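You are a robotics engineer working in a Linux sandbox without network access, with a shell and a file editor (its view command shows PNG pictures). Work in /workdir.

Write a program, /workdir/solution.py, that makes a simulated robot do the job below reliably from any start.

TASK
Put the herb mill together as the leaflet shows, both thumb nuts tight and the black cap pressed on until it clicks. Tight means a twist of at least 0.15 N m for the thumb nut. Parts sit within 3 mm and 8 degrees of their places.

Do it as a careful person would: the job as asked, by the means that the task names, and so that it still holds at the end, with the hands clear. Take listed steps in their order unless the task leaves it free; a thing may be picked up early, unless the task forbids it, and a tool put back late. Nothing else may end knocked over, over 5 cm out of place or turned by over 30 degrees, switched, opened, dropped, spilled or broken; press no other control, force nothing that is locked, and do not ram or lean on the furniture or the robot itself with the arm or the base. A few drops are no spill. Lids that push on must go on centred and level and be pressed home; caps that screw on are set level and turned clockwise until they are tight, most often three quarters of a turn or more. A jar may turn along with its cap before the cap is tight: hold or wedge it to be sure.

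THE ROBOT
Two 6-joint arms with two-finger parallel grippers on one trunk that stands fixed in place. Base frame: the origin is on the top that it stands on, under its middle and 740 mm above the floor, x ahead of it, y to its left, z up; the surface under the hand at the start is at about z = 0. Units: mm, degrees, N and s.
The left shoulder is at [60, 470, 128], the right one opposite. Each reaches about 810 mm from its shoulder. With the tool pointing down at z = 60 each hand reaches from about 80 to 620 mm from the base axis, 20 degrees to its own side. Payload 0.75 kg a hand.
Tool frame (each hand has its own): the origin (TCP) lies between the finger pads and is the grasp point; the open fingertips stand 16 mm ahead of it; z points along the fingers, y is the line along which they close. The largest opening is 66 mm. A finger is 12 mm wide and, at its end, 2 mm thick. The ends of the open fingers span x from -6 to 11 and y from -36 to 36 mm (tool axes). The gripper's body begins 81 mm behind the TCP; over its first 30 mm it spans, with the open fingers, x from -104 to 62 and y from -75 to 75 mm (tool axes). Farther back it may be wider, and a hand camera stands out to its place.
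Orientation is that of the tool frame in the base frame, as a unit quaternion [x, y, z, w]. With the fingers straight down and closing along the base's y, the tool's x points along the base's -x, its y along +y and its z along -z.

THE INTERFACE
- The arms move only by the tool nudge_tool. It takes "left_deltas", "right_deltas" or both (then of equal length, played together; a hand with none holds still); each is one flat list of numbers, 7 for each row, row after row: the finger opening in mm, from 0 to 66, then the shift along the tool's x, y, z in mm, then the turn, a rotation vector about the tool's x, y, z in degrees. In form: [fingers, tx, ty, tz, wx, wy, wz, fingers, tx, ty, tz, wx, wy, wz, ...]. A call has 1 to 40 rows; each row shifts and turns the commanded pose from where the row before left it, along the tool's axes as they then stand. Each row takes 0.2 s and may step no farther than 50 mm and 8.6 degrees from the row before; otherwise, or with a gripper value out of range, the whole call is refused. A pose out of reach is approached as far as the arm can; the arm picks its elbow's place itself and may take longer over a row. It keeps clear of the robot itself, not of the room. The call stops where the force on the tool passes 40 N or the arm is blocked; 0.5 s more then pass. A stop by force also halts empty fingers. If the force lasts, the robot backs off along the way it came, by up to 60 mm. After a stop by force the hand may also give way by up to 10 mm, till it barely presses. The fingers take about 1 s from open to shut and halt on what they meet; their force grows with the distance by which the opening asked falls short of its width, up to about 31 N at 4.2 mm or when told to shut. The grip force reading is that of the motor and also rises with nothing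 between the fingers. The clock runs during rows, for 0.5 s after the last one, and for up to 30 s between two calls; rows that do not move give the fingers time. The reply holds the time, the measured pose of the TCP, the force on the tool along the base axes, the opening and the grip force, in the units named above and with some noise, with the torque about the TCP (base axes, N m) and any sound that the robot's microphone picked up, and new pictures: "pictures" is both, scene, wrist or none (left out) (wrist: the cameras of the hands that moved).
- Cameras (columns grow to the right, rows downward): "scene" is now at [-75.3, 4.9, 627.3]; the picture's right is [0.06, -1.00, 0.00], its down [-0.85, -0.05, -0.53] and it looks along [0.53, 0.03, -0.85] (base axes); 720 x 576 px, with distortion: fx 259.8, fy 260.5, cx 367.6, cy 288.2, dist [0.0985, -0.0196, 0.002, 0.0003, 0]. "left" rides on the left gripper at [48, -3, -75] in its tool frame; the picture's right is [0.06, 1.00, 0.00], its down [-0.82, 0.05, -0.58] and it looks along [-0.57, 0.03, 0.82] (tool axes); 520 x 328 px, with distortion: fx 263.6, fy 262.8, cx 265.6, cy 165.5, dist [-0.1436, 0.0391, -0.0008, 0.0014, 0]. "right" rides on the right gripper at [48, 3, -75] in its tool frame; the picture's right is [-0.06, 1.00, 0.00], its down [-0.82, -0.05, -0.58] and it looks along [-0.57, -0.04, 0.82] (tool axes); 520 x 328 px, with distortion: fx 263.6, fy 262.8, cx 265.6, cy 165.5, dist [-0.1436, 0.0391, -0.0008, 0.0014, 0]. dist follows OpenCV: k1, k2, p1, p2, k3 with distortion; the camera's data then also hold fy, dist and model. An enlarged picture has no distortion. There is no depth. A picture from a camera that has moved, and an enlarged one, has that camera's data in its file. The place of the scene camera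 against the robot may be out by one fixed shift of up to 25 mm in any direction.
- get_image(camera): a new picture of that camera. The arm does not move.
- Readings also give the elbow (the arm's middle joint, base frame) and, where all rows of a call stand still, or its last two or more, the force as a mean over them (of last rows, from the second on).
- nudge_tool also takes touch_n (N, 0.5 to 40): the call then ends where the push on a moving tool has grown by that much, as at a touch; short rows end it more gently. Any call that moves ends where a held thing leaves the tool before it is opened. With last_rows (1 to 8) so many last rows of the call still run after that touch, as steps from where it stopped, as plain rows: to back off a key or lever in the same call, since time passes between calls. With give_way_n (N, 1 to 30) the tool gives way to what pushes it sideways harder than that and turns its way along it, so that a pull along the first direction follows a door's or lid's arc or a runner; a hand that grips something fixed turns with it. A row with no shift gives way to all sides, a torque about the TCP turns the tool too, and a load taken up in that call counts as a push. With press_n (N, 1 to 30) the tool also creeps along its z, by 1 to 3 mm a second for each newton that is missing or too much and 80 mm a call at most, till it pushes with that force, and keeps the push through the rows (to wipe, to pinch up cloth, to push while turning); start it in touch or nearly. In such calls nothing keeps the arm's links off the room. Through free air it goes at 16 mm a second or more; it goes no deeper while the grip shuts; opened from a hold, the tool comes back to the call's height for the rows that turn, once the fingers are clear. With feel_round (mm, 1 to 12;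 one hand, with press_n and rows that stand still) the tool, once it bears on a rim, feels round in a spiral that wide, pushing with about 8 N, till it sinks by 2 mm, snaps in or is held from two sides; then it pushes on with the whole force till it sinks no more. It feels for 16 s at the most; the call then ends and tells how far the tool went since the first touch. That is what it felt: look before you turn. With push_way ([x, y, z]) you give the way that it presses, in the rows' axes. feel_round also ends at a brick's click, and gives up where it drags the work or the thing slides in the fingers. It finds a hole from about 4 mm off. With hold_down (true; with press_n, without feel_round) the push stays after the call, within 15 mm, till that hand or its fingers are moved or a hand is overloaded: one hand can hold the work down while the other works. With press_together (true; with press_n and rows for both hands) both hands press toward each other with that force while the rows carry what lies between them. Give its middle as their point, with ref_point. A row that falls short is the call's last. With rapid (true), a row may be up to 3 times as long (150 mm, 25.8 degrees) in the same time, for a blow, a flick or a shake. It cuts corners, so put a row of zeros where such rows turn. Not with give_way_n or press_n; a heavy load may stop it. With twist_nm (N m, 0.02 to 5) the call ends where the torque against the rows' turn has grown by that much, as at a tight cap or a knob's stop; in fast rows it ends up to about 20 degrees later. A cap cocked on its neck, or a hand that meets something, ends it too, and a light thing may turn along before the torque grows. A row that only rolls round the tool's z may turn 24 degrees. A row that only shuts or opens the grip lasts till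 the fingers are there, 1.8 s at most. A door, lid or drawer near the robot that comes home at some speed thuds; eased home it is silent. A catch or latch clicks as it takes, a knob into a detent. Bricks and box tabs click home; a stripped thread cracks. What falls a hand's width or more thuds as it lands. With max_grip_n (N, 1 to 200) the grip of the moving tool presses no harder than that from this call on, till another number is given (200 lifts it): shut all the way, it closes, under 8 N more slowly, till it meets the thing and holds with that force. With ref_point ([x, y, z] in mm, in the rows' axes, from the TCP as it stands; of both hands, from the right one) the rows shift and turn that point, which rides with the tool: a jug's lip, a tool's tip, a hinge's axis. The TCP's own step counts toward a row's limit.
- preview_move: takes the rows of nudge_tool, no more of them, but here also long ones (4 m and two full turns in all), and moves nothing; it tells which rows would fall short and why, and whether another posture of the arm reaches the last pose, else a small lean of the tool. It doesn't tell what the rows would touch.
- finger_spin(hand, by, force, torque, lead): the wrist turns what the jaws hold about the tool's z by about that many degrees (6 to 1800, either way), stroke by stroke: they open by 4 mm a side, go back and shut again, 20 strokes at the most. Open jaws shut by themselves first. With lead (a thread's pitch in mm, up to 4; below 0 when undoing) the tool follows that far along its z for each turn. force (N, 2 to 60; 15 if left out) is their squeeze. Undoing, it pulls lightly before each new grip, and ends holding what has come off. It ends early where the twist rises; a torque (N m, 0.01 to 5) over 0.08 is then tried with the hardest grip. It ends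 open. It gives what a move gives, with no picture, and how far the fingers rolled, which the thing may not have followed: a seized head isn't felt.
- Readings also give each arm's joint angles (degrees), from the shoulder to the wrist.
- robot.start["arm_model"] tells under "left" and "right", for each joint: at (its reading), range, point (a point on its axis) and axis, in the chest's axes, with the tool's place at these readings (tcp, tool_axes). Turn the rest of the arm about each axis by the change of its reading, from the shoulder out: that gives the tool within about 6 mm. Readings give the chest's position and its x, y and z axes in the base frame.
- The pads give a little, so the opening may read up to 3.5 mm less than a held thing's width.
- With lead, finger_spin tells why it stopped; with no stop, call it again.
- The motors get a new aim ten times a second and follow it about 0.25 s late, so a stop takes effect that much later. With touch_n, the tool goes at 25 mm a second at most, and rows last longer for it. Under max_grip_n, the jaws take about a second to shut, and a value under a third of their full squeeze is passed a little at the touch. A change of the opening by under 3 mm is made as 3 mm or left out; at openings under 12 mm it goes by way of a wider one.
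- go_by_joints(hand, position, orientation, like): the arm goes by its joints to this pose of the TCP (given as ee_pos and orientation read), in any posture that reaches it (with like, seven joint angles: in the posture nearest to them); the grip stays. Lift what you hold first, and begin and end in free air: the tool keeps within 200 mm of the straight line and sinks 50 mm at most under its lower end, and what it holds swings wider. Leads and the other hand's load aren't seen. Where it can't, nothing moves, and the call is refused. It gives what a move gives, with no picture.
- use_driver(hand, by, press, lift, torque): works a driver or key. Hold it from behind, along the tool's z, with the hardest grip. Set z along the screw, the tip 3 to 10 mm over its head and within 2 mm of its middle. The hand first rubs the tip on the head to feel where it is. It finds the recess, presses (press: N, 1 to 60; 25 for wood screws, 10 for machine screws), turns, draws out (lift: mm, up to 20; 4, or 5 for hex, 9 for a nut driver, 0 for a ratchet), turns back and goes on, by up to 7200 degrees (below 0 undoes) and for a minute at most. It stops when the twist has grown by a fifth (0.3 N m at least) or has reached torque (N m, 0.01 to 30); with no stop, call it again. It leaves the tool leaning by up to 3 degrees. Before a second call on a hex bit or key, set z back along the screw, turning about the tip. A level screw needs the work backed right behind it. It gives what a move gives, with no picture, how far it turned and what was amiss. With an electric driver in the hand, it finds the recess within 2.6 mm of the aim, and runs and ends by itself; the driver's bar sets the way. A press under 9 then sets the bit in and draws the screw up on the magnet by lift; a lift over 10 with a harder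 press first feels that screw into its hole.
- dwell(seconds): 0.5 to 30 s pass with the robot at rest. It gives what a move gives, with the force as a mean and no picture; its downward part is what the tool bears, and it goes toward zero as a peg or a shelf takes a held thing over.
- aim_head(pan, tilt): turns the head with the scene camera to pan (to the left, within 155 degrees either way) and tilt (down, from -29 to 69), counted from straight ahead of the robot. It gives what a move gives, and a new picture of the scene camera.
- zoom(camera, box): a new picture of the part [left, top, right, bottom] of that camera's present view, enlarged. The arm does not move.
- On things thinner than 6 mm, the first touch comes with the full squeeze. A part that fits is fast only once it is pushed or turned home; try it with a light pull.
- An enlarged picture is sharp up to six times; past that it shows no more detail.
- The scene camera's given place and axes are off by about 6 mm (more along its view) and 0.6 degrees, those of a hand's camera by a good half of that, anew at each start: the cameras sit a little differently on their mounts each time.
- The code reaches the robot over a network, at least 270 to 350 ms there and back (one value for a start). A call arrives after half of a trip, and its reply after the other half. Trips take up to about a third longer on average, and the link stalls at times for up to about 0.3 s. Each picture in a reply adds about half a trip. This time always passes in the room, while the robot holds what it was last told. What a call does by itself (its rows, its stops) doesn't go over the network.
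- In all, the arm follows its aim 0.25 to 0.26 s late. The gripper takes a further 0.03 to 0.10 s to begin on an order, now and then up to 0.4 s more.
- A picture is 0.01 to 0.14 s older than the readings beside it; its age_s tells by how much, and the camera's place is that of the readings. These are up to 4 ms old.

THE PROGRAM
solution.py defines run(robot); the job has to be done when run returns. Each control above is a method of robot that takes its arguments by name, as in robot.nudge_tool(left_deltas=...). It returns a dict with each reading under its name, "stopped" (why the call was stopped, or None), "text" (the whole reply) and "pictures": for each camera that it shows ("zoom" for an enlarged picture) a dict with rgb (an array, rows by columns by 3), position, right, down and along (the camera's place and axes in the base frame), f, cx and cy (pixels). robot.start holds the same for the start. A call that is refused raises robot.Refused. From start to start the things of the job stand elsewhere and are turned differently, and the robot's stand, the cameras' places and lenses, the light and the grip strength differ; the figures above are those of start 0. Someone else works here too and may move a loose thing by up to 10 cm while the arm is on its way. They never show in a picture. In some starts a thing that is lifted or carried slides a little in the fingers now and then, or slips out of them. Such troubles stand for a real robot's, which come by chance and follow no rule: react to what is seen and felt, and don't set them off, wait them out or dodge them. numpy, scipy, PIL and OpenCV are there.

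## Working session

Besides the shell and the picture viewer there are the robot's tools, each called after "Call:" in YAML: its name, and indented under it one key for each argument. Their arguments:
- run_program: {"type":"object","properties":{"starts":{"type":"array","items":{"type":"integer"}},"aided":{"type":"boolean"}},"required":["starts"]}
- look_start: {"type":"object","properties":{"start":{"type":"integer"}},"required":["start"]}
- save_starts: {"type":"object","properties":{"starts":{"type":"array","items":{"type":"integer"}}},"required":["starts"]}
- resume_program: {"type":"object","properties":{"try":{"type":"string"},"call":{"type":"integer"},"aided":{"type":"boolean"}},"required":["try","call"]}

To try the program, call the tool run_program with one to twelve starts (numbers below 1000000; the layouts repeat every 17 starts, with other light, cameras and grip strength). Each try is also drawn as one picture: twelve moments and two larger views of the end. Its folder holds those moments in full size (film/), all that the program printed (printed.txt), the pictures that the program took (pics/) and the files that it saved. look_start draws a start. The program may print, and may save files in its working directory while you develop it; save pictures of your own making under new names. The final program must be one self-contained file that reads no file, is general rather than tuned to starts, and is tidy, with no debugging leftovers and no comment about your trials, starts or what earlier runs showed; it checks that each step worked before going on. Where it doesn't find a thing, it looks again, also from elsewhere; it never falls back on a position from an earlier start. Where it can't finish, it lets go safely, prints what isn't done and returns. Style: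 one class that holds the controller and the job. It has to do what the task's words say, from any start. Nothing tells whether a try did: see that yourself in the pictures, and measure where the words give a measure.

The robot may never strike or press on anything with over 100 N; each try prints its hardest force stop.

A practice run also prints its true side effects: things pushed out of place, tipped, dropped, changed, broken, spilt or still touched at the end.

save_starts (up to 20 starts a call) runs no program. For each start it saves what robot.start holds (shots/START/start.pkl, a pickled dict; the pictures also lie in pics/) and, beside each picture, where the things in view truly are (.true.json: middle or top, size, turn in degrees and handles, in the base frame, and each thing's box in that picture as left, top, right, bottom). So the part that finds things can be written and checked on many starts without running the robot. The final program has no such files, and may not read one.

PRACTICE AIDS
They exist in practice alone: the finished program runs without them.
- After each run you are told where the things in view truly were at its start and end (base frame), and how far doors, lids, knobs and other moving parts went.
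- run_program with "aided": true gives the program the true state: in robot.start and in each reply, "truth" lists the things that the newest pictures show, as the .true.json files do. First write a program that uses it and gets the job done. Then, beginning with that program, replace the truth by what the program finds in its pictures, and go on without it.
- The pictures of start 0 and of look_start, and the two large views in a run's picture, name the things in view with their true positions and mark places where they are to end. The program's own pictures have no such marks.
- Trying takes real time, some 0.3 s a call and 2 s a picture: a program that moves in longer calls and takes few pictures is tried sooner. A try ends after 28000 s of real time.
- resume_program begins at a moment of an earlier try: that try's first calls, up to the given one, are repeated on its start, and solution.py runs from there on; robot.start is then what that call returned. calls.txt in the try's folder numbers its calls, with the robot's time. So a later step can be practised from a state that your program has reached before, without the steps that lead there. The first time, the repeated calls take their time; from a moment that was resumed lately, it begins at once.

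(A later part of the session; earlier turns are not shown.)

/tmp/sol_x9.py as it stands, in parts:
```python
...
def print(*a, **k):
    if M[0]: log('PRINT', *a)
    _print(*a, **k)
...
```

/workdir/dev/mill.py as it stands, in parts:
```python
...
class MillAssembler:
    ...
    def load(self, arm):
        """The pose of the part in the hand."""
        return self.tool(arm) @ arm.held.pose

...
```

```bash
cd /workdir/dev; ls; wc -l src/*.py; diff -r src_062 src | head -400
```

```text
__pycache__
a.txt
a0.txt
arm.py
b.txt
b0.txt
ba.py
ba0.py
ba2.py
build.py
c.txt
core.py
d.txt
debug.py
e.py
ed.py
found.pkl
ft0.pkl
ft1.pkl
h.py
hyps0.pkl
hyps1.pkl
kin.py
lib.py
mill.py
mm.py
models.py
mon.sh
mon.txt
mont.py
mv.pkl
mv2.pkl
mv3.pkl
parts0.pkl
parts0.py
src
src_043
src_046
src_051
src_052
src_055
src_057
src_061
src_062
src_064
t1.py
t10.py
t11.py
t12.py
t13.py
t14.py
t15.py
t16.py
t17.py
t18.py
t19.py
t2.py
t20.py
t21.py
t22.py
t23.py
t24.py
t25.py
t26.py
t3.py
t30.py
t31.py
t32.py
t33.py
t34.py
t35.py
t36.py
t37.py
t38.py
t39.py
t4.py
t40.py
t41.py
t42.py
t43.py
t44.py
t45.py
t46.py
t47.py
t48.py
t49.py
t5.py
t50.py
t51.py
t52.py
t53.py
t54.py
t55.py
t56.py
t57.py
t58.py
t6.py
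t60.py
t61.py
t62.py
t63.py
t64.py
t65.py
t66.py
t67.py
t68.py
t69.py
t7.py
t70.py
t71.py
t72.py
t73.py
t74.py
t75.py
t76.py
t77.py
t78.py
t8.py
t9.py
x1.py
x10.py
x11.py
x12.py
x13.py
x14.py
x15.py
x16.py
x17.py
x2.py
x3.py
x4.py
x5.py
x6.py
x7.py
x8.py
x9.py
   188 src/10_geometry.py
   251 src/20_shapes.py
   284 src/30_vision.py
    84 src/40_arm.py
   442 src/50_controller.py
   184 src/60_finding.py
   369 src/70_handling.py
    92 src/80_job.py
   177 src/85_rest.py
   118 src/90_run.py
  2189 total
diff -r src_062/20_shapes.py src/20_shapes.py
87a88
> BOX_END = np.array([52.5, 0.0, 0.0])    # the middle of the box's rear lower edge
137,139c138,145
< def slot(depth):
<     """The box's pose with its rear end this far into the mill."""
<     return frame([depth - 102, 0, FLOOR])
---
> def slot(depth, slope=0.0):
>     """The box's pose with its rear end this far into the mill.
> 
>     With a slope it comes from above and from one side (the left if above 0), and straightens as it goes in.
>     """
>     angle = slope * np.interp(depth, (-30, 0, 56), (18, 10.3, 0))
>     aside = -np.tan(np.radians(angle)) * max(0, depth + 6) / 2
>     return frame([depth - 49.5, aside, FLOOR], turn(UP * -angle) @ turn([0, abs(angle), 0])) @ frame(-BOX_END)
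152c158
< def touching_knob(axes):
---
> def touching_knob(axes, aside=0.0):
155a162
>     With the hand aside (to the left if above 0) they are open twice as wide, and one of them touches it.
157,158c164,166
<     tool = gripping(KNOB, axes, np.clip(4 + 28 * axes[0, 2], 3, 13.5))
<     while hull_gap(hand_hull(0), tool, CLOUDS["box"]) < 0:
---
>     tool = gripping(KNOB, axes, -3 if aside else np.clip(4 + 28 * axes[0, 2], 3, 13.5))
>     tool = tool @ frame(LEFT * aside * np.sign(axes[1, 1]))
>     while hull_gap(hand_hull(round(2 * abs(aside))), tool, CLOUDS["box"]) < 0:
diff -r src_062/40_arm.py src/40_arm.py
9a10
> LEEWAY = np.array([0.9, 0, 0, 35, 6, 0])     # how far the joints may go past these limits where nothing else will do
42,45c43,45
< def strain(q):
<     """How awkward a posture is: it grows as joints near their limits, and is infinite beyond them."""
<     room = np.minimum(q - JOINT_LOW, JOINT_HIGH - q)
<     return np.where(room > 0, [3, 1, 5, 1, 3, 2] * np.exp(-np.abs(room) / [3, 8, 14, 25, 9, 9]), np.inf).sum(-1)
---
> def joint_room(q):
>     """How far each joint is from its nearer limit."""
>     return np.minimum(q - JOINT_LOW, JOINT_HIGH - q)
48,49c48,51
< def within_limits(q):
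<     return bool(strain(q) < np.inf)
---
> def strain(q, leeway):
>     """How awkward a posture is: it grows as joints near their limits, and is infinite beyond the leeway."""
>     room = joint_room(q)
>     return np.where(room > -leeway, [3, 1, 5, 1, 3, 2] * np.exp(-room / [3, 8, 14, 25, 9, 9]), np.inf).sum(-1)
diff -r src_062/50_controller.py src/50_controller.py
29a30
>         self.cramped = False        # whether the slot is so near the robot that the box has to go in from the side
142a144,145
>         for aim in aims:
>             aim[0] = min(aim[0], JOINT_HIGH[0] + LEEWAY[0])     # the robot lets its shoulders turn no farther inward
206a210,213
>     def excess(self, q):
>         """By how many degrees the posture is beyond the joints' limits."""
>         return max(0.0, -np.min(joint_room(q) + LEEWAY * self.cramped))
> 
207a215,218
>         """The gap round the arm at these readings; far below 0 if they are beyond the joints' limits."""
>         return -99.0 if self.excess(q) else self.gap(arm, q, room, opening)
> 
>     def gap(self, arm, q, room, opening=None):
212,213d222
<         if not within_limits(q):
<             return -99.0
239c248
<         ends = [Record(q=q, at=self.tool(arm, q)[:3, 3], gap=self.clearance(arm, q, room)) for q in (arm.q, goal)]
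---
>         ends = [Record(q=q, at=self.tool(arm, q)[:3, 3], gap=self.gap(arm, q, room)) for q in (arm.q, goal)]
245c254
<                 checked[key] = all(self.clearance(arm, q, room) > min(
---
>                 checked[key] = all(self.gap(arm, q, room) > min(
254c263
<             return [q] + [p for p in lifted + drawn + [PARKED] if within_limits(p)]
---
>             return [q] + [p for p in lifted + drawn + [PARKED] if self.excess(p) <= 1.5 * self.excess(q)]
269c278
<         if arm.adrift and self.clearance(arm, arm.q, self.surroundings()) > 15:
---
>         if arm.adrift and self.gap(arm, arm.q, self.surroundings()) > 15:
diff -r src_062/60_finding.py src/60_finding.py
141c141
<             return unseen.mean() + 0.03 * strain(q) + 0.1 * steep + 0.25 * stale
---
>             return unseen.mean() + 0.03 * strain(q, 0) + 0.1 * steep + 0.25 * stale
diff -r src_062/70_handling.py src/70_handling.py
7c7
<         return np.where(lowest > 0.5, strain(self.joints(arm, tools)), np.inf)
---
>         return np.where(lowest > 0.5, strain(self.joints(arm, tools), LEEWAY * self.cramped), np.inf)
16,18c16,18
<         worst = strain(postures).max()
<         if worst == np.inf or np.abs(postures - postures[0]).max() > 100 or any(
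<                 self.clearance(arm, q, room, opening) < 0.5 for q in postures):
---
>         worst = strain(postures, LEEWAY * self.cramped).max()
>         if (worst == np.inf or np.abs(postures - postures[0]).max() > 100
>                 or any(self.gap(arm, q, room, opening) < 0.5 for q in postures)):
diff -r src_062/85_rest.py src/85_rest.py
33c33
<     def feed(self, arm, depth):
---
>     def feed(self, arm, depth, slope):
35c35
<         nosed = frame(axes=turn([0, 0.7, 0]))
---
>         nosed, start = frame(axes=turn([0, 0.7 * (not slope), 0])), -7 - 13 * abs(slope)
37c37
<             ready = frame(LEFT * aside) @ slot(-7) @ nosed
---
>             ready = frame(LEFT * aside) @ slot(start, slope) @ nosed
40,43c40,45
<             self.settle(arm, raised(ready, 4) @ inverse(arm.held.pose), carry(arm.held.pose, [52.5, 0, 0]), 1.0)
<             self.descend(arm, FLOOR - 2, 0.5)
<             offset = frame([0, aside, np.clip(self.height(arm, ready) + 0.3, -2, 3)])
<             reached = self.shove(arm, lambda at: offset @ slot(at) @ nosed @ inverse(arm.held.pose), -7, depth, 3.5, 7)
---
>             self.settle(arm, raised(ready, 4) @ inverse(arm.held.pose), carry(arm.held.pose, BOX_END), 1.0)
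>             self.descend(arm, ready[2, 3] - 2, 0.5)
>             height = (carry(self.load(arm), BOX_END) - carry(ready, BOX_END))[2] if slope else self.height(arm, ready)
>             offset = frame([0, aside, np.clip(height + 0.3, -2, 3)])
>             reached = self.shove(arm, lambda at: offset @ slot(at, slope) @ nosed @ inverse(arm.held.pose),
>                                  start, depth, 3.5, 7)
46c48
<             self.bring(arm, offset @ slot(-9), free=False)
---
>             self.bring(arm, offset @ slot(start - 2, slope), free=False)
71a74,90
>     def plan_cramped_push(self, name, depth):
>         """The same for an open hand that comes from the side, leaning over the mill no more than its shoulder needs."""
>         def tool(at, back):
>             axes = turn([0, back, 0]) @ pointing(-90 * side, 22 + 0.22 * back) @ turn(UP * -side * (81 + 2 * back))
>             return slot(at) @ touching_knob(axes, 33 * side)
> 
>         def tool_at(at):
>             spare = [joint_room(self.joints(arm, tool(at, back)))[0] for back in backs]
>             return tool(at, np.interp(-LEEWAY[0] / 3, spare, backs))
> 
>         arm, backs, room = self.arms[int(self.base[1, 3] > 0)], range(-2, 35, 4), self.surroundings([name])
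>         side = SIDES[arm.side]
>         if any(self.clearance(arm, self.joints(arm, tool_at(at)), room, 66) < -1
>                for at in np.linspace(depth - 6, BOX_DEPTH - 1, 9)):
>             raise Stuck("no hand can push the box home")
>         return arm, tool_at
> 
73c92
<         """Push the box in by its knob with the shut fingers, until it goes no farther."""
---
>         """Push the box in by its knob with the fingers, until it goes no farther."""
76,77c95,96
<         arm, tool_at = self.plan_push(name, depth)
<         limit = min(2.5 + 1.2 * sum(tried.name == name for tried in self.tried), 7)
---
>         arm, tool_at = (self.plan_cramped_push if self.cramped else self.plan_push)(name, depth)
>         limit = min(2.5 + 2 * self.cramped + 1.2 * sum(tried.name == name for tried in self.tried), 7)
80c99
<         self.set_fingers(arm, 0)
---
>         self.set_fingers(arm, 66 * self.cramped)
85c104,105
<         miss = frame(carry(seen.pose if seen.quality > 0.55 else box.pose, KNOB) - carry(slot(depth), KNOB))
---
>         miss = carry(seen.pose if seen.quality > 0.55 else box.pose, KNOB) - carry(slot(depth), KNOB)
>         depth, miss = depth + miss[0], frame(miss * [0, 1, 1])
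91c111
<         self.let_go(arm, 8)
---
>         self.let_go(arm, max(arm.opening, 8))
95a116,128
>     def box_seats(self, name):
>         """The depths to which the box may be fed into its slot: level if a hand can do that, else on a slope."""
>         def seats(slopes, depths):
>             return [Record(pose=slot(depth, slope), slope=slope, depth=depth, cost=150 / depth + 20 * abs(slope),
>                            passes=[slot(-12 - 16 * abs(slope), slope), raised(slot(-12 - 16 * abs(slope), slope), 30),
>                                    *[slot(at, slope) for at in range(-16, 41, 8) if slope]])
>                     for slope, depth in product(slopes, depths)]
> 
>         self.cramped = self.cramped or not self.holds(name, seats([0], [16]), grasps("box"))
>         if self.cramped:
>             return seats(np.arange(0.6, 1.45, 0.05) * np.sign(-self.base[1, 3]), (42, 50))
>         return seats([0], (16, 24, 36, 48))
> 
97a131
>         seats = self.box_seats(name)
99d132
<             seats = [seat_at(slot(depth), slot(-12), raised(slot(-12), 30), cost=150 / depth) for depth in (16, 24, 36, 48)]
101,102c134,135
<             arm = plan.arm
<             self.travel(arm, plan.seat.passes[1] @ inverse(arm.held.pose))
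---
>             arm, seat = plan.arm, plan.seat
>             self.travel(arm, seat.passes[1] @ inverse(arm.held.pose))
104,105c137,138
<             self.bring(arm, raised(slot(-12), 8), free=False)
<             self.feed(arm, plan.seat.pose[0, 3] - slot(0)[0, 3])
---
>             self.bring(arm, raised(seat.passes[0], 8), free=False)
>             self.feed(arm, seat.depth, seat.slope)
diff -r src_062/90_run.py src/90_run.py
18c18
<         if self.clearance(arm, arm.q, room) < 15:
---
>         if self.gap(arm, arm.q, room) < 15:
21c21
<         least = min(self.clearance(arm, arm.q, room), 8) - 1
---
>         least = min(self.gap(arm, arm.q, room), 8) - 1
```

```bash
cd /workdir/dev; cat x17.py; cat x16.py; cat src/40_arm.py
```

```text
def run(robot):
    m=restore(Debug,robot,'064_start93/st/cap','064_start127/st/cap'); m.n=0
    a=m.arms[0]; m.clear_hands()
    for base in (np.array([70.,-25,100,40,70,0]),np.array([70.,-30,130,80,20,80])):
        log('gap',m.gap(a,base,m.surroundings()),m.tool(a,base)[:3,3]); 
        try: m.travel(a,base)
        except Trouble as t: log(t); continue
        for q1 in (74,76,77,78,79,80,82):
            q=base.copy(); q[0]=q1; g=m.gap(a,q,m.surroundings())
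            if g<10: log('gap',g); break
            s=m.play(a,[q],3); log(q1,'gap %.0f'%g,a.q.round(1),m.state['left_joint angles'],s)
            if s: break
        q[0]=80; pose=chain('left',q).pose
        if m.gap(a,q,m.surroundings())>10:
            try: r=m.call("go_by_joints", hand='left', position=pose[:3,3].tolist(), orientation=Rotation.from_matrix(pose[:3,:3]).as_quat().tolist(), like=np.insert(q,2,0).tolist()); log('gbj',a.q.round(1),r['stopped']); a.aim=pose
            except robot.Refused as e: log('refused',e)
        m.play(a,[base],2)
def run(robot):
    m=restore(Debug,robot,'064_start93/st/cap','064_start127/st/cap'); m.n=0
    global ATTEMPTS
    ATTEMPTS=3
    try: m.persist('fit box',partial(m.fit_part,'box')); print('FITTED'); m.persist("point the crank", m.point_crank)
    except Trouble as t: print(t)
    except Exception: log(traceback.format_exc()); print('EXC')
    m.clear_hands(); m.look(None)
# --------------------------------------------------------------- the arms

SIDES = {"left": 1, "right": -1}
SHOULDER = np.array([60.0, 470.0, 128.0])
UPPER_ARM, FOREARM, HAND = np.array([59.55, 300.0]), 300.0, 199.7
LINKS = np.array([(0, 0, 0), (59.55, 0, 300), (200, 0, 0), (100, 0, 0), (104.7, 0, 0), (95, 0, 0)])
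FLANGE = np.array([[0.0, 0, 1], [0, 1, 0], [-1, 0, 0]])
JOINT_LOW = np.array([-62, -90, 22, -100, 15, -168])
JOINT_HIGH = np.array([76, 64, 170, 100, 116, 168])
LEEWAY = np.array([0.9, 0, 0, 35, 6, 0])     # how far the joints may go past these limits where nothing else will do
STIFFNESS = np.array([43, 265, 227, 78, 37, 10.4])      # N m per radian


def chain(side, q):
    """The tool's pose in the base frame, with each joint's place and axis."""
    sign = SIDES[side]
    axes, place, points, ways = np.eye(3), SHOULDER * [1, sign, 1], [], []
    for way, angle, link in zip(([0, 0, -sign], [0, 1, 0], [0, 1, 0], [-sign, 0, 0], [0, 1, 0], [-sign, 0, 0]),
                                q - [0, 0, 90, 0, 0, 0], LINKS):
        points.append(place)
        ways.append(axes @ way)
        axes = axes @ turn(np.multiply(way, angle))
        place = place + axes @ link
    return Record(pose=frame(place, axes @ FLANGE), points=np.array(points), axes=np.array(ways))


def joints_for(side, poses):
    """The joint angles that give a pose in the base frame (or each of many), or that come nearest to it."""
    sign, upper = SIDES[side], norm(UPPER_ARM)
    x, y, z = np.moveaxis(poses[..., :3, 3] - HAND * poses[..., :3, 2] - SHOULDER * [1, sign, 1], -1, 0)
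    out = np.hypot(x, y)
    span = np.hypot(out, z)
    rise = np.arctan2(z, out) + np.arccos(np.clip((upper ** 2 + span ** 2 - FOREARM ** 2) / (2 * upper * span), -1, 1))
    shoulder = np.radians(heading(UPPER_ARM)) - rise
    yaw, pitch = np.arctan2(y, x), np.arctan2(upper * np.sin(rise) - z, out - upper * np.cos(rise))
    ahead, left, up = np.moveaxis(poses[..., :3, :3] @ FLANGE.T, (-2, -1), (0, 1))
    ahead, left = np.cos(yaw) * ahead + np.sin(yaw) * left, np.cos(yaw) * left - np.sin(yaw) * ahead
    ahead, up = np.cos(pitch) * ahead - np.sin(pitch) * up, np.cos(pitch) * up + np.sin(pitch) * ahead
    return np.degrees(np.stack([-sign * yaw, shoulder, pitch - shoulder + np.pi / 2, -sign * np.arctan2(left[0], -up[0]),
                                np.arccos(np.clip(ahead[0], -1, 1)), -sign * np.arctan2(ahead[1], ahead[2])], -1))


def joint_room(q):
    """How far each joint is from its nearer limit."""
    return np.minimum(q - JOINT_LOW, JOINT_HIGH - q)


def strain(q, leeway):
    """How awkward a posture is: it grows as joints near their limits, and is infinite beyond the leeway."""
    room = joint_room(q)
    return np.where(room > -leeway, [3, 1, 5, 1, 3, 2] * np.exp(-room / [3, 8, 14, 25, 9, 9]), np.inf).sum(-1)


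def jacobian(side, q, point=(0, 0, 0)):
    """How a point of the tool shifts (mm) and turns (degrees) for a degree of each joint."""
    arm = chain(side, q)
    return np.r_[np.radians(np.cross(arm.axes, carry(arm.pose, point) - arm.points)).T, arm.axes.T]


def gravity(side, q):
    """The torque (N m) that the arm's weight puts on each joint."""
    arm = chain(side, q)
    p = arm.points
    centres = [0.25 * p[1] + 0.75 * p[2], (p[2] + p[3]) / 2, (p[3] + p[4]) / 2, (p[4] + p[5]) / 2,
               carry(arm.pose, [-8, 0, -95])]
    torque = np.zeros(6)
    for link, (mass, centre) in enumerate(zip((0.8, 0.32, 0.41, 0.12, 0.75), centres), 2):
        torque[:link] += mass * 9.81e-3 * np.sum(arm.axes * np.cross(UP, centre - p), 1)[:link]
    return torque


def trunk_cloud():
    """Points on the camera mast and on the feet of the arms."""
    mast = lathe([(48, 0), (48, 60), (40, 60), (40, 620)], sides=16)
    feet = [lathe([(112, 0), (112, 15), (75, 15), (75, 150), (0, 170)], SHOULDER[:2] * [1, sign], 24)
            for sign in (1, -1)]
    return surface(solid([mast, *feet], 1000), 12)


TRUNK = trunk_cloud()


# ---------------------------------------------------------------- the job
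```

```bash
cd /workdir; ls; ls shots | head -30; python3 - <<'E'
import pickle,glob
f=sorted(glob.glob('shots/*/start.pkl'))[0]
s=pickle.load(open(f,'rb'))
for k,v in s['arm_model']['left'].items(): print(k,v)
E
cat dev/src/50_controller.py
```

```text
c772.png
c775.png
c901.png
dev
m.png
m1.png
pics
runs
sheet.py
sheet0.png
sheet1.png
shots
solution.py
start0
0
1
10
11
12
13
14
15
16
2
3
4
5
6
7
8
9
at [50.88, 11.69, 0.0, 71.15, 0.02, 98.3, 50.62]
range [[-175.0, 175.0], [-104.0, 70.0], [0.0, 0.0], [2.0, 178.0], [-175.0, 175.0], [-105.0, 126.0], [-175.0, 175.0]]
point [[60.0, 470.0, -48.0], [60.0, 470.0, 0.0], [60.0, 470.0, 0.0], [135.2, 377.6, 281.7], [260.4, 223.6, 306.7], [323.0, 146.6, 319.1], [321.6, 148.3, 214.4]]
axis [[0.0, 0.0, -1.0], [0.7758, 0.6309, 0.0], [0.0, 0.0, 0.0], [0.7758, 0.6309, 0.0], [-0.626, 0.7698, -0.1246], [0.7759, 0.6309, -0.0004], [0.0129, -0.0153, 0.9998]]
slides [False, False, False, False, False, False, False]
tcp [320.5, 149.7, 119.4]
tool_axes [[-0.9999, 0.0038, 0.0122], [0.0039, 0.9999, 0.0153], [-0.0121, 0.0153, -0.9998]]
PARKED = np.array([20.0, -20.0, 70.0, 0.0, 100.0, 0.0])
ATTEMPTS = 9            # at each part
SIDE_LIMIT = 590.0      # no part of an arm goes farther than this to the side of the base


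class Trouble(Exception):
    """A step did not go as it should."""


class Stuck(Trouble):
    """There seems to be no way to go on."""


class MillAssembler:
    """Controls both arms and their cameras, and assembles the mill with them."""

    def __init__(self, robot):
        self.robot = robot
        self.state = robot.start
        self.base = HOME            # the robot's base
        self.head_error = HOME      # takes the head camera's read pose to its true one
        self.things = {}            # name: Record(kind, pose) of all that stands on the table or the mill
        self.fitted = []            # the names of the parts that are in their places
        self.vacant = []            # the places at which a part was thought to be, but could not be taken up
        self.glances = []           # the place looked at and the direction of each search with a hand's camera
        self.tried = []             # the part, the hand and its direction of each attempt at the mill
        self.last_held = np.zeros(3)    # where a part was last known to be in a hand
        self.snapped = False        # whether the microphone has picked up a click
        self.balked = False         # whether the nut in work would not run down its stud
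        self.cramped = False        # whether the slot is so near the robot that the box has to go in from the side
        self.arms = [self.new_arm(side) for side in SIDES]

    # ---------------------------------------------------------- readings

    def new_arm(self, side):
        read = self.read_pose(side)
        return Record(
            side=side, q=joints_for(side, read), aim=read, adrift=True, opening=66.0, held=None,
            mount=inverse(read) @ make_view(self.state["pictures"][side]).pose,
            errors=np.zeros(15), sightings=[], finger_fit=None, local=HOME,
            friction=np.array([[0, -0.2, -0.2, -0.7, -1.0, 0], np.zeros(6), [0.25, 0.45, 0.45, 0.15, 0.15, 0.25]]).T,
            doubt=np.tile(np.diag([0.1, 0.3, 0.12]) ** 2, (6, 1, 1)))

    def read_pose(self, side):
        return frame(self.state[side + "_ee_pos"], Rotation.from_quat(self.state[side + "_orientation"]).as_matrix())

    def call(self, control, **arguments):
        reply = getattr(self.robot, control)(**arguments)
        self.snapped |= bool(re.search(r"heard:.*(snap|click)", reply["text"]))
        if "left_ee_pos" in reply:
            self.state = reply
            for arm in self.arms:
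                arm.q = joints_for(arm.side, self.read_pose(arm.side))
                if arm.held:
                    self.last_held = self.load(arm)[:3, 3]
        return reply

    def width(self, arm):
        return self.state[arm.side + "_gripper_width"]

    def tool(self, arm, q=None, errors=None):
        """Where the tool truly is at the given or the present joint readings."""
        errors = arm.errors if errors is None else errors
        reading = chain(arm.side, (arm.q if q is None else q) + errors[3:9]).pose
        return arm.local @ frame(errors[:3]) @ self.base @ reading

    def joints(self, arm, pose):
        """The joint readings at which the tool truly has the pose."""
        return joints_for(arm.side, inverse(arm.local @ frame(arm.errors[:3]) @ self.base) @ pose) - arm.errors[3:9]

    def camera_mount(self, arm, errors=None):
        return shifted(arm.mount, (arm.errors if errors is None else errors)[9:])

    def other(self, arm):
        return self.arms[arm is self.arms[0]]

    # ------------------------------------------------------------ moving

    def lag_terms(self, arm, q, ways):
        """What each joint's lag behind its aim depends on: its load, a constant, and its way of turning."""
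        load = gravity(arm.side, q)
        return np.c_[load, np.ones(6), ways * [1, 0.3 + 0.14 * abs(load[1]), 1, 1, 1, 1]]

    def lag(self, arm, q, ways):
        return np.sum(self.lag_terms(arm, q, ways) * arm.friction, 1)

    def learn_lag(self, arm, before, ways, runs):
        """Update each joint's sag and friction from where it came to rest."""
        terms = self.lag_terms(arm, arm.q, ways)
        surprise = joints_for(arm.side, arm.aim) - arm.q - self.lag(arm, arm.q, ways)
        for j in np.flatnonzero(ways):
            moved = runs[j] > 0.6 or (arm.q[j] - before[j]) * ways[j] > 0.08
            if moved or surprise[j] * ways[j] > 0:
                doubt = arm.doubt[j] + np.diag([0, 0.05 + min(runs[j], 20) * 0.01, 0.02]) ** 2
                gain = doubt @ terms[j] / (terms[j] @ doubt @ terms[j] + 0.1 ** 2)
                arm.friction[j] += gain * (surprise[j] + (0 if moved else 0.05 * ways[j]))
                arm.doubt[j] = doubt - np.outer(gain, terms[j] @ doubt)

    def play(self, arm, aims, still=1, **options):
        """Send the arm through the aims (joint angles). Returns why it stopped, if it did."""
        rows = []
        for aim in aims:
            pose = chain(arm.side, aim).pose
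            step, arm.aim = inverse(arm.aim) @ pose, pose
            shift, swing = step[:3, 3], rotvec(step)
            count = int(max(norm(shift) / 45, norm(swing) / 8.2)) + 1
            rows += [[arm.opening, *(shift @ turn(swing * k / count) / count), *(swing / count)] for k in range(count)]
        rows += [[arm.opening, 0, 0, 0, 0, 0, 0]] * still
        for first in range(0, len(rows), 40):
            stopped = self.nudge(arm, np.ravel(rows[first:first + 40]), **options)
            if stopped:
                return stopped
        return None

    def nudge(self, arm, rows, **options):
        """Play rows of the robot's own kind. Returns why it stopped, if it did."""
        reply = self.call("nudge_tool", **{arm.side + "_deltas": rows.tolist()}, **options)
        stopped = reply["stopped"] or ("out of reach" if "out of reach" in reply["text"] else None)
        if stopped:
            arm.aim, arm.adrift = self.read_pose(arm.side), True
            arm.doubt[:, 1, 1] += 1.0
            if "left the tool" in stopped and arm.held:
                name, arm.held = arm.held.name, None
                raise Trouble(f"the {name} slipped out of the fingers")
        return stopped

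    def follow(self, arm, path, push=None, free=True, still=1):
        """Follow a path of joint readings, aiming ahead of each joint by its sag and friction.

        push is a force to be exerted at the end; free means that nothing is touched.
        """
        before, last, ways, runs, aims = arm.q, arm.q, np.zeros(6), np.zeros(6), []
        for q in path:
            moving = np.abs(q - last) > 0.04
            new_ways = np.where(moving, np.sign(q - last), ways)
            runs = runs * (new_ways == ways) + np.abs(q - last) * moving
            ways, last = new_ways, np.where(moving, q, last)
            aims.append(q + self.lag(arm, q, ways))
        if len(path) > 1:
            first = path[min(2, len(path) - 1)] - before
            aims.insert(0, before + self.lag(arm, before, 0.7 * np.sign(first) * (np.abs(first) > 0.1)))
        if push is not None:
            aims[-1] = aims[-1] + self.give(arm, push)
        for aim in aims:
            aim[0] = min(aim[0], JOINT_HIGH[0] + LEEWAY[0])     # the robot lets its shoulders turn no farther inward
        stopped = self.play(arm, aims, still)
        if stopped:
            raise (Stuck if "force" in stopped else Trouble)(f"the {arm.side} arm was stopped: {stopped}")
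        if free and push is None:
            self.learn_lag(arm, before, ways, runs)

    def give(self, arm, force):
        """How far each joint's aim must lie ahead for the fingertips to exert the force."""
        torque = jacobian(arm.side, arm.q, UP * 12)[:3].T @ np.degrees(force) / 1000
        return np.degrees(torque / STIFFNESS)

    def line(self, arm, start, end, step=8.0):
        """The joint readings along a straight line between two poses of the tool."""
        change = difference(end, start)
        count = int(max(norm(change[:3]) / step, norm(change[3:]) / 5)) + 1
        return [self.joints(arm, shifted(start, change * k / count)) for k in range(1, count + 1)]

    def slide(self, arm, pose, step=8.0, **options):
        self.follow(arm, self.line(arm, self.tool(arm), pose, step), **options)

    def settle(self, arm, pose, point=(0, 0, 0), within=0.3, height=1.5):
        """Bring a point of the tool to where the pose has it; the last bit is done with three joints."""
        for _ in range(7):
            miss = carry(pose, point) - carry(self.tool(arm), point)
            swing = norm(difference(pose, self.tool(arm))[3:])
            if norm(miss[:2]) < within and abs(miss[2]) < height and swing < 1.5:
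                break
            if norm(miss[:2]) > 2.5 or abs(miss[2]) > 5 or swing > 1.5:
                self.follow(arm, [self.joints(arm, pose)])
            else:
                self.follow(arm, [arm.q + self.fine_step(arm, miss, point, abs(miss[2]) > 0.6 * height)])

    def fine_step(self, arm, shift, point, with_shoulder=True):
        """A small shift of a point of the tool, made by the wrist and, for the height, the shoulder."""
        used = [1, 3, 4] if with_shoulder else [3, 4]
        slopes = (self.base[:3, :3] @ jacobian(arm.side, arm.q + arm.errors[3:9], point)[:3])[:len(used), used]
        step = np.zeros(6)
        step[used] = np.linalg.solve(slopes.T @ slopes + 0.05 * np.eye(len(used)), slopes.T @ shift[:len(used)])
        return step

    def set_fingers(self, arm, opening, **options):
        arm.opening = float(opening)
        self.play(arm, [], still=2, **options)

    def take_up_aim(self, arm):
        """Give the arm an absolute aim, so that the steps that follow start from a known one."""
        aim = arm.q + self.lag(arm, arm.q, np.zeros(6))
        pose = chain(arm.side, aim).pose
        try:
            self.call("go_by_joints", hand=arm.side, position=pose[:3, 3].tolist(),
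                      orientation=Rotation.from_matrix(pose[:3, :3]).as_quat().tolist(),
                      like=np.insert(aim, 2, 0).tolist())
            arm.aim, arm.adrift = pose, False
        except self.robot.Refused:
            arm.adrift = True

    # ---------------------------------------------------- keeping clear

    def surroundings(self, without=()):
        """Points on all that the hands must keep clear of."""
        clouds = [carry(thing.pose, CLOUDS[thing.kind]) for name, thing in self.things.items() if name not in without]
        cloud = np.concatenate(clouds + [carry(self.base, TRUNK)]).astype(np.float32)
        return Record(cloud=cloud, tree=cKDTree(cloud))

    def excess(self, q):
        """By how many degrees the posture is beyond the joints' limits."""
        return max(0.0, -np.min(joint_room(q) + LEEWAY * self.cramped))

    def clearance(self, arm, q, room, opening=None):
        """The gap round the arm at these readings; far below 0 if they are beyond the joints' limits."""
        return -99.0 if self.excess(q) else self.gap(arm, q, room, opening)

    def gap(self, arm, q, room, opening=None):
        """The least distance from the arm at these readings to its surroundings and the table.

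        With an opening given, the hand counts as empty and open so wide; else it counts as it is.
        """
        pose, links = self.tool(arm, q), chain(arm.side, q + arm.errors[3:9])
        hull = hand_hull(round(max(self.width(arm), arm.opening) if opening is None else opening))
        corners = carry(pose, hull.corners)
        forearm = links.points[2] + np.linspace(0, 1, 6)[:, None] * (links.points[4] - links.points[2])
        gaps = [hull_gap(hull, pose, room.cloud), norm(forearm[:, :2]).min() - 85, corners[:, 2].min(),
                SIDE_LIMIT - np.abs(carry(inverse(self.base), corners)[:, 1]).max(),
                SIDE_LIMIT - 65 - np.abs(forearm[:, 1]).max()]
        if arm.held and opening is None:
            gaps.append(self.load_gap(arm.held.kind, pose @ arm.held.pose, room))
        return min(gaps)

    @staticmethod
    def load_gap(kind, pose, room, table=True):
        points = carry(pose, CLOUDS[kind][::max(1, len(CLOUDS[kind]) // 250)])
        return min(room.tree.query(points, distance_upper_bound=30)[0].min(), points[:, 2].min() if table else 30, 30)

    def swing(self, arm, start, end, step):
        """Evenly spaced readings between two postures, about the step (mm) apart at the tool."""
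        reach = norm(jacobian(arm.side, (start + end) / 2)[:3] @ (end - start))
        count = int(max(reach / step, norm((end - start)[[0, 3, 4, 5]]) / (0.25 * step))) + 1
        return [start + (end - start) * k / count for k in range(1, count + 1)]

    def route(self, arm, goal, margin):
        """The shortest clear way to a posture, over raised or drawn-in postures at its two ends."""
        room = self.surroundings()
        ends = [Record(q=q, at=self.tool(arm, q)[:3, 3], gap=self.gap(arm, q, room)) for q in (arm.q, goal)]
        checked = {}

        def clear(a, b, wanted):
            key = (a.tobytes(), b.tobytes(), wanted)
            if key not in checked:
                checked[key] = all(self.gap(arm, q, room) > min(
                    wanted, *[end.gap - 1.5 + 0.12 * norm(self.tool(arm, q)[:3, 3] - end.at) for end in ends])
                    for q in self.swing(arm, a, b, 14)[::-1])
            return checked[key]

        def stops(q):
            lifted = [self.joints(arm, raised(self.tool(arm, q), h)) for h in (30, 60, 100, 140, 190)]
            drawn = [p + share * (np.r_[p[0], PARKED[1:5], p[5]] - p)
                     for p in (q, lifted[1]) for share in (0.25, 0.5, 1)]
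            return [q] + [p for p in lifted + drawn + [PARKED] if self.excess(p) <= 1.5 * self.excess(q)]

        ways = sorted(([arm.q, a, b, goal] for a, b in product(stops(arm.q), stops(goal))),
                      key=lambda way: norm(np.diff(way, axis=0) * [1, 1, 1, 0.4, 0.4, 0.3]).sum())
        for wanted, (start, a, b, end) in product((margin, margin / 2, 2), ways):
            if clear(start, a, wanted) and clear(b, end, wanted) and clear(a, b, wanted):
                return [(p, q) for p, q in ((start, a), (a, b), (b, end)) if p is not q]
        raise Trouble(f"no clear way for the {arm.side} arm")

    def travel(self, arm, goal):
        """Go to a pose of the tool, or a posture, round whatever is in the way."""
        arm.local = HOME
        goal = self.joints(arm, goal) if goal.ndim == 2 else goal
        if np.abs(goal - arm.q).max() < 0.5:
            return
        if arm.adrift and self.gap(arm, arm.q, self.surroundings()) > 15:
            self.take_up_aim(arm)
        path = []
        for start, end in self.route(arm, goal, 14 if arm.held else 28):
            path += self.swing(arm, start, end, 20 if arm.held else 28)
            path.append(path[-1])
        self.follow(arm, path, still=0)

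    def park(self, arm):
        if np.abs(arm.q - PARKED).max() > 4:
            self.travel(arm, PARKED.copy())

    # ----------------------------------------------------------- looking

    def look(self, arm, points=None, margin=8.0):
        """A picture from a hand's camera (the head's if arm is None), enlarged round the points."""
        if points is None:
            return self.shoot(arm)
        lens = self.lenses[arm.side if arm else "scene"]
        points = carry(inverse(self.tool(arm) @ self.camera_mount(arm) if arm else self.head_error @ lens.pose), points)
        pixels = np.clip(project(lens, points), 0, lens.size)
        pad = margin * lens.f[0] / max(points[:, 2].mean(), 40)
        return self.shoot(arm, pixels.min(0) - pad, pixels.max(0) + pad)

    def shoot(self, arm, low=None, high=None):
        camera = arm.side if arm else "scene"
        if low is None:
            picture = self.call("get_image", camera=camera)["pictures"][camera]
        else:
            whole = self.lenses[camera].size
            size = whole * np.clip(np.max((high - low) / whole), 1 / 6, 1)
            corner = np.clip((low + high - size) / 2, 0, whole - size)
            picture = self.call("zoom", camera=camera, box=np.r_[corner, corner + size].tolist())["pictures"]["zoom"]
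        view = make_view(picture)
        if arm:
            view.pose = self.tool(arm) @ self.camera_mount(arm)
            view.screens = [(finger_solid(self.width(arm)), self.tool(arm))]
        else:
            view.pose = self.head_error @ view.pose
        return view

    def panorama(self, arm, points, columns, rows):
        """Overlapping enlargements that together show the points."""
        lens = self.lenses[arm.side if arm else "scene"]
        camera = self.tool(arm) @ self.camera_mount(arm) if arm else self.head_error @ lens.pose
        pixels = np.clip(project(lens, carry(inverse(camera), points)), 0, lens.size)
        low, step = pixels.min(0), np.ptp(pixels, axis=0) / [columns, rows]
        return [self.shoot(arm, low + step * (np.array(index) - 0.04), low + step * (np.array(index) + 1.04))
                for index in np.ndindex(columns, rows)]

    def in_the_way(self, view, place, without=()):
        """The solids that may hide something at the place from this view."""
        eye, found = view.pose[:3, 3], list(view.screens)
        for name, thing in self.things.items():
            cloud = CLOUDS[thing.kind]
            middle = carry(thing.pose, cloud.mean(0))
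            share = np.clip((middle - eye) @ (place - eye) / norm(place - eye) ** 2, 0, 1)
            if name not in without and norm(eye + share * (place - eye) - middle) < norm(np.ptp(cloud, axis=0)) / 2 + 60:
                found.append((SHAPES[thing.kind], thing.pose))
        return found

    def vantages(self, arm, point, distance, leans=(0, 20, 40), margin=15.0):
        """Clear postures from which the hand's camera sees the point at this distance, above the fingers."""
        room = self.surroundings()
        ahead = arm.mount[:3, 3] * [1, 0, 1] + distance * np.array([-0.33, 0, 0.94])
        outward = heading(point - carry(self.base, SHOULDER * [1, SIDES[arm.side], 1]))
        for aside, lean in product((0, 30, -30, 60, -60, 100, -100, 140, -140), leans):
            axes = pointing(outward + aside, lean)
            q = self.joints(arm, frame(point - axes @ ahead, axes))
            if self.clearance(arm, q, room) > margin:
                yield q

    # ------------------------------------------------------- calibration

    def find_mill(self):
        """Find the mill with the head's camera, and make it the origin."""
        self.call("aim_head", pan=0, tilt=60)
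        for arm in self.arms:
            self.take_up_aim(arm)
            self.follow(arm, self.swing(arm, arm.q, PARKED, 28))
        view = self.look(None)
        self.lenses = {name: make_view(picture) for name, picture in self.robot.start["pictures"].items()}
        self.lenses["scene"] = view
        shifts, trials = grid(60, 3), []
        for x, y, yaw in product((200, 320, 440), (-120, 0, 120), (-12, 0, 12)):
            scores = sweep(view, view.pose, SHAPES["mill"], upright([x, y, 0], yaw), shifts, 1, count=150)
            trials.append((scores.max(), upright([x, y, 0] + shifts[scores.argmax()], yaw)))
        for _, pose in sorted(trials, key=lambda trial: -trial[0])[:4]:
            close = self.look(None, carry(pose, CLOUDS["mill"]), 25)
            found = resect(close, inverse(pose) @ close.pose, SHAPES["mill"], 25)
            if found.quality > 0.45:
                self.head_error = found.pose @ inverse(close.pose)
                mill = inverse(self.head_error)
                self.base = inverse(upright(mill[:3, 3] * [1, 1, 0], heading(mill[:3, 0])))
                self.things["mill"] = Record(kind="mill", pose=HOME)
                return
        raise Trouble("the mill was not found")

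    def calibrate(self, arm):
        """Learn the errors of the arm's readings from views of its fingers and of the mill."""
        postures = list(self.vantages(arm, UP * 65, 235, (0, 15, 30, 45), 25))
        postures = [q for q in postures if self.tool(arm, q)[2, 3] > 165 and abs(q[5]) < 100]
        done = []
        for q in sorted(postures, key=lambda q: norm(q[3:] - [0, 70, 0]))[:4]:
            self.travel(arm, q)
            if self.measure_mount(arm):
                done.append(q)
                break
        if not done:
            raise Trouble(f"the {arm.side} hand's camera does not see its fingers well enough")
        while len(arm.sightings) < 6 and len(done) < 11:
            first = len(arm.sightings) < 2
            self.sight_mill(arm, self.look(arm, CLOUDS["mill"], 45 if first else 15), 55 if first else 15)
            if len(arm.sightings) < 6:
                done.append(max(postures, key=lambda q: min(norm(q - p) for p in done)))
                self.travel(arm, done[-1])
        if len(arm.sightings) < 4:
            raise Trouble(f"the {arm.side} hand's camera does not see the mill well enough")

    def measure_mount(self, arm):
        """Find how the camera sits on the hand from the fingers at two openings. Returns whether they fit."""
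        def fit_from(start):
            result = fit(lambda x: [(view, shifted(arm.mount, start + x), shape, HOME, ()) for view, shape in shots],
                         [4, 4, 4, 0.4, 0.4, 1], (10, 8, 6, 5, 4, 3, 2, 1.5))
            return Record(errors=start + result.x, quality=np.mean(result.quality), covariance=result.covariance)

        shots, trials = [], []
        for opening in (20, 66):
            self.set_fingers(arm, opening)
            shape = finger_solid(self.width(arm))
            shots.append((self.look(arm, carry(self.tool(arm), finger_solid(66).points), 10), shape))
        shifts = np.concatenate([grid(14, 1) + UP * depth for depth in range(-14, 15, 2)])
        scores = sum(sweep(view, arm.mount, shape, HOME, -shifts, 4) for view, shape in shots)
        for _ in range(6):
            start = shifts[scores.argmax()]
            scores[norm(shifts - start) < 3] = -1
            trials.append(fit_from(np.r_[start, 0, 0, 0]))
        best = max(trials, key=lambda trial: trial.quality)
        arm.errors[9:] = best.errors
        arm.finger_fit = (best.errors, best.covariance + np.diag([0.4, 0.2, 0.4, 0.1, 0.1, 0.1]) ** 2)
        return best.quality > 0.54

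    def sight_mill(self, arm, view, reach):
        """Locate the camera from the mill in the view, and refit the arm's errors to all such sightings."""
        others = view.screens + [(SHAPES[t.kind], t.pose) for name, t in self.things.items()
                                 if name != "mill" and norm(t.pose[:2, 3]) < 70]
        found = resect(view, view.pose, SHAPES["mill"], reach, others)
        if found.quality > 0.45:
            noise = found.covariance + np.diag([0.4, 0.4, 0.4, 0.1, 0.1, 0.1]) ** 2
            arm.sightings.append((arm.q, found.pose, np.linalg.cholesky(np.linalg.inv(noise)).T))
            self.refit(arm)
        return found

    def refit(self, arm):
        arm.local = HOME
        mount, noise = arm.finger_fit
        trust = np.linalg.cholesky(np.linalg.inv(noise)).T

        def misses(errors):
            seen = [weight @ difference(pose, self.tool(arm, q, errors) @ self.camera_mount(arm, errors))
                    for q, pose, weight in arm.sightings]
            seen = [miss / (1 + (norm(miss) / 8) ** 2) ** 0.25 for miss in seen]
            return np.concatenate([*seen, errors[:9] / [15, 15, 2, 1.5, 1, 1, 2, 2, 2], trust @ (errors[9:] - mount)])

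        arm.errors = least_squares(misses, arm.errors, max_nfev=20).x
```

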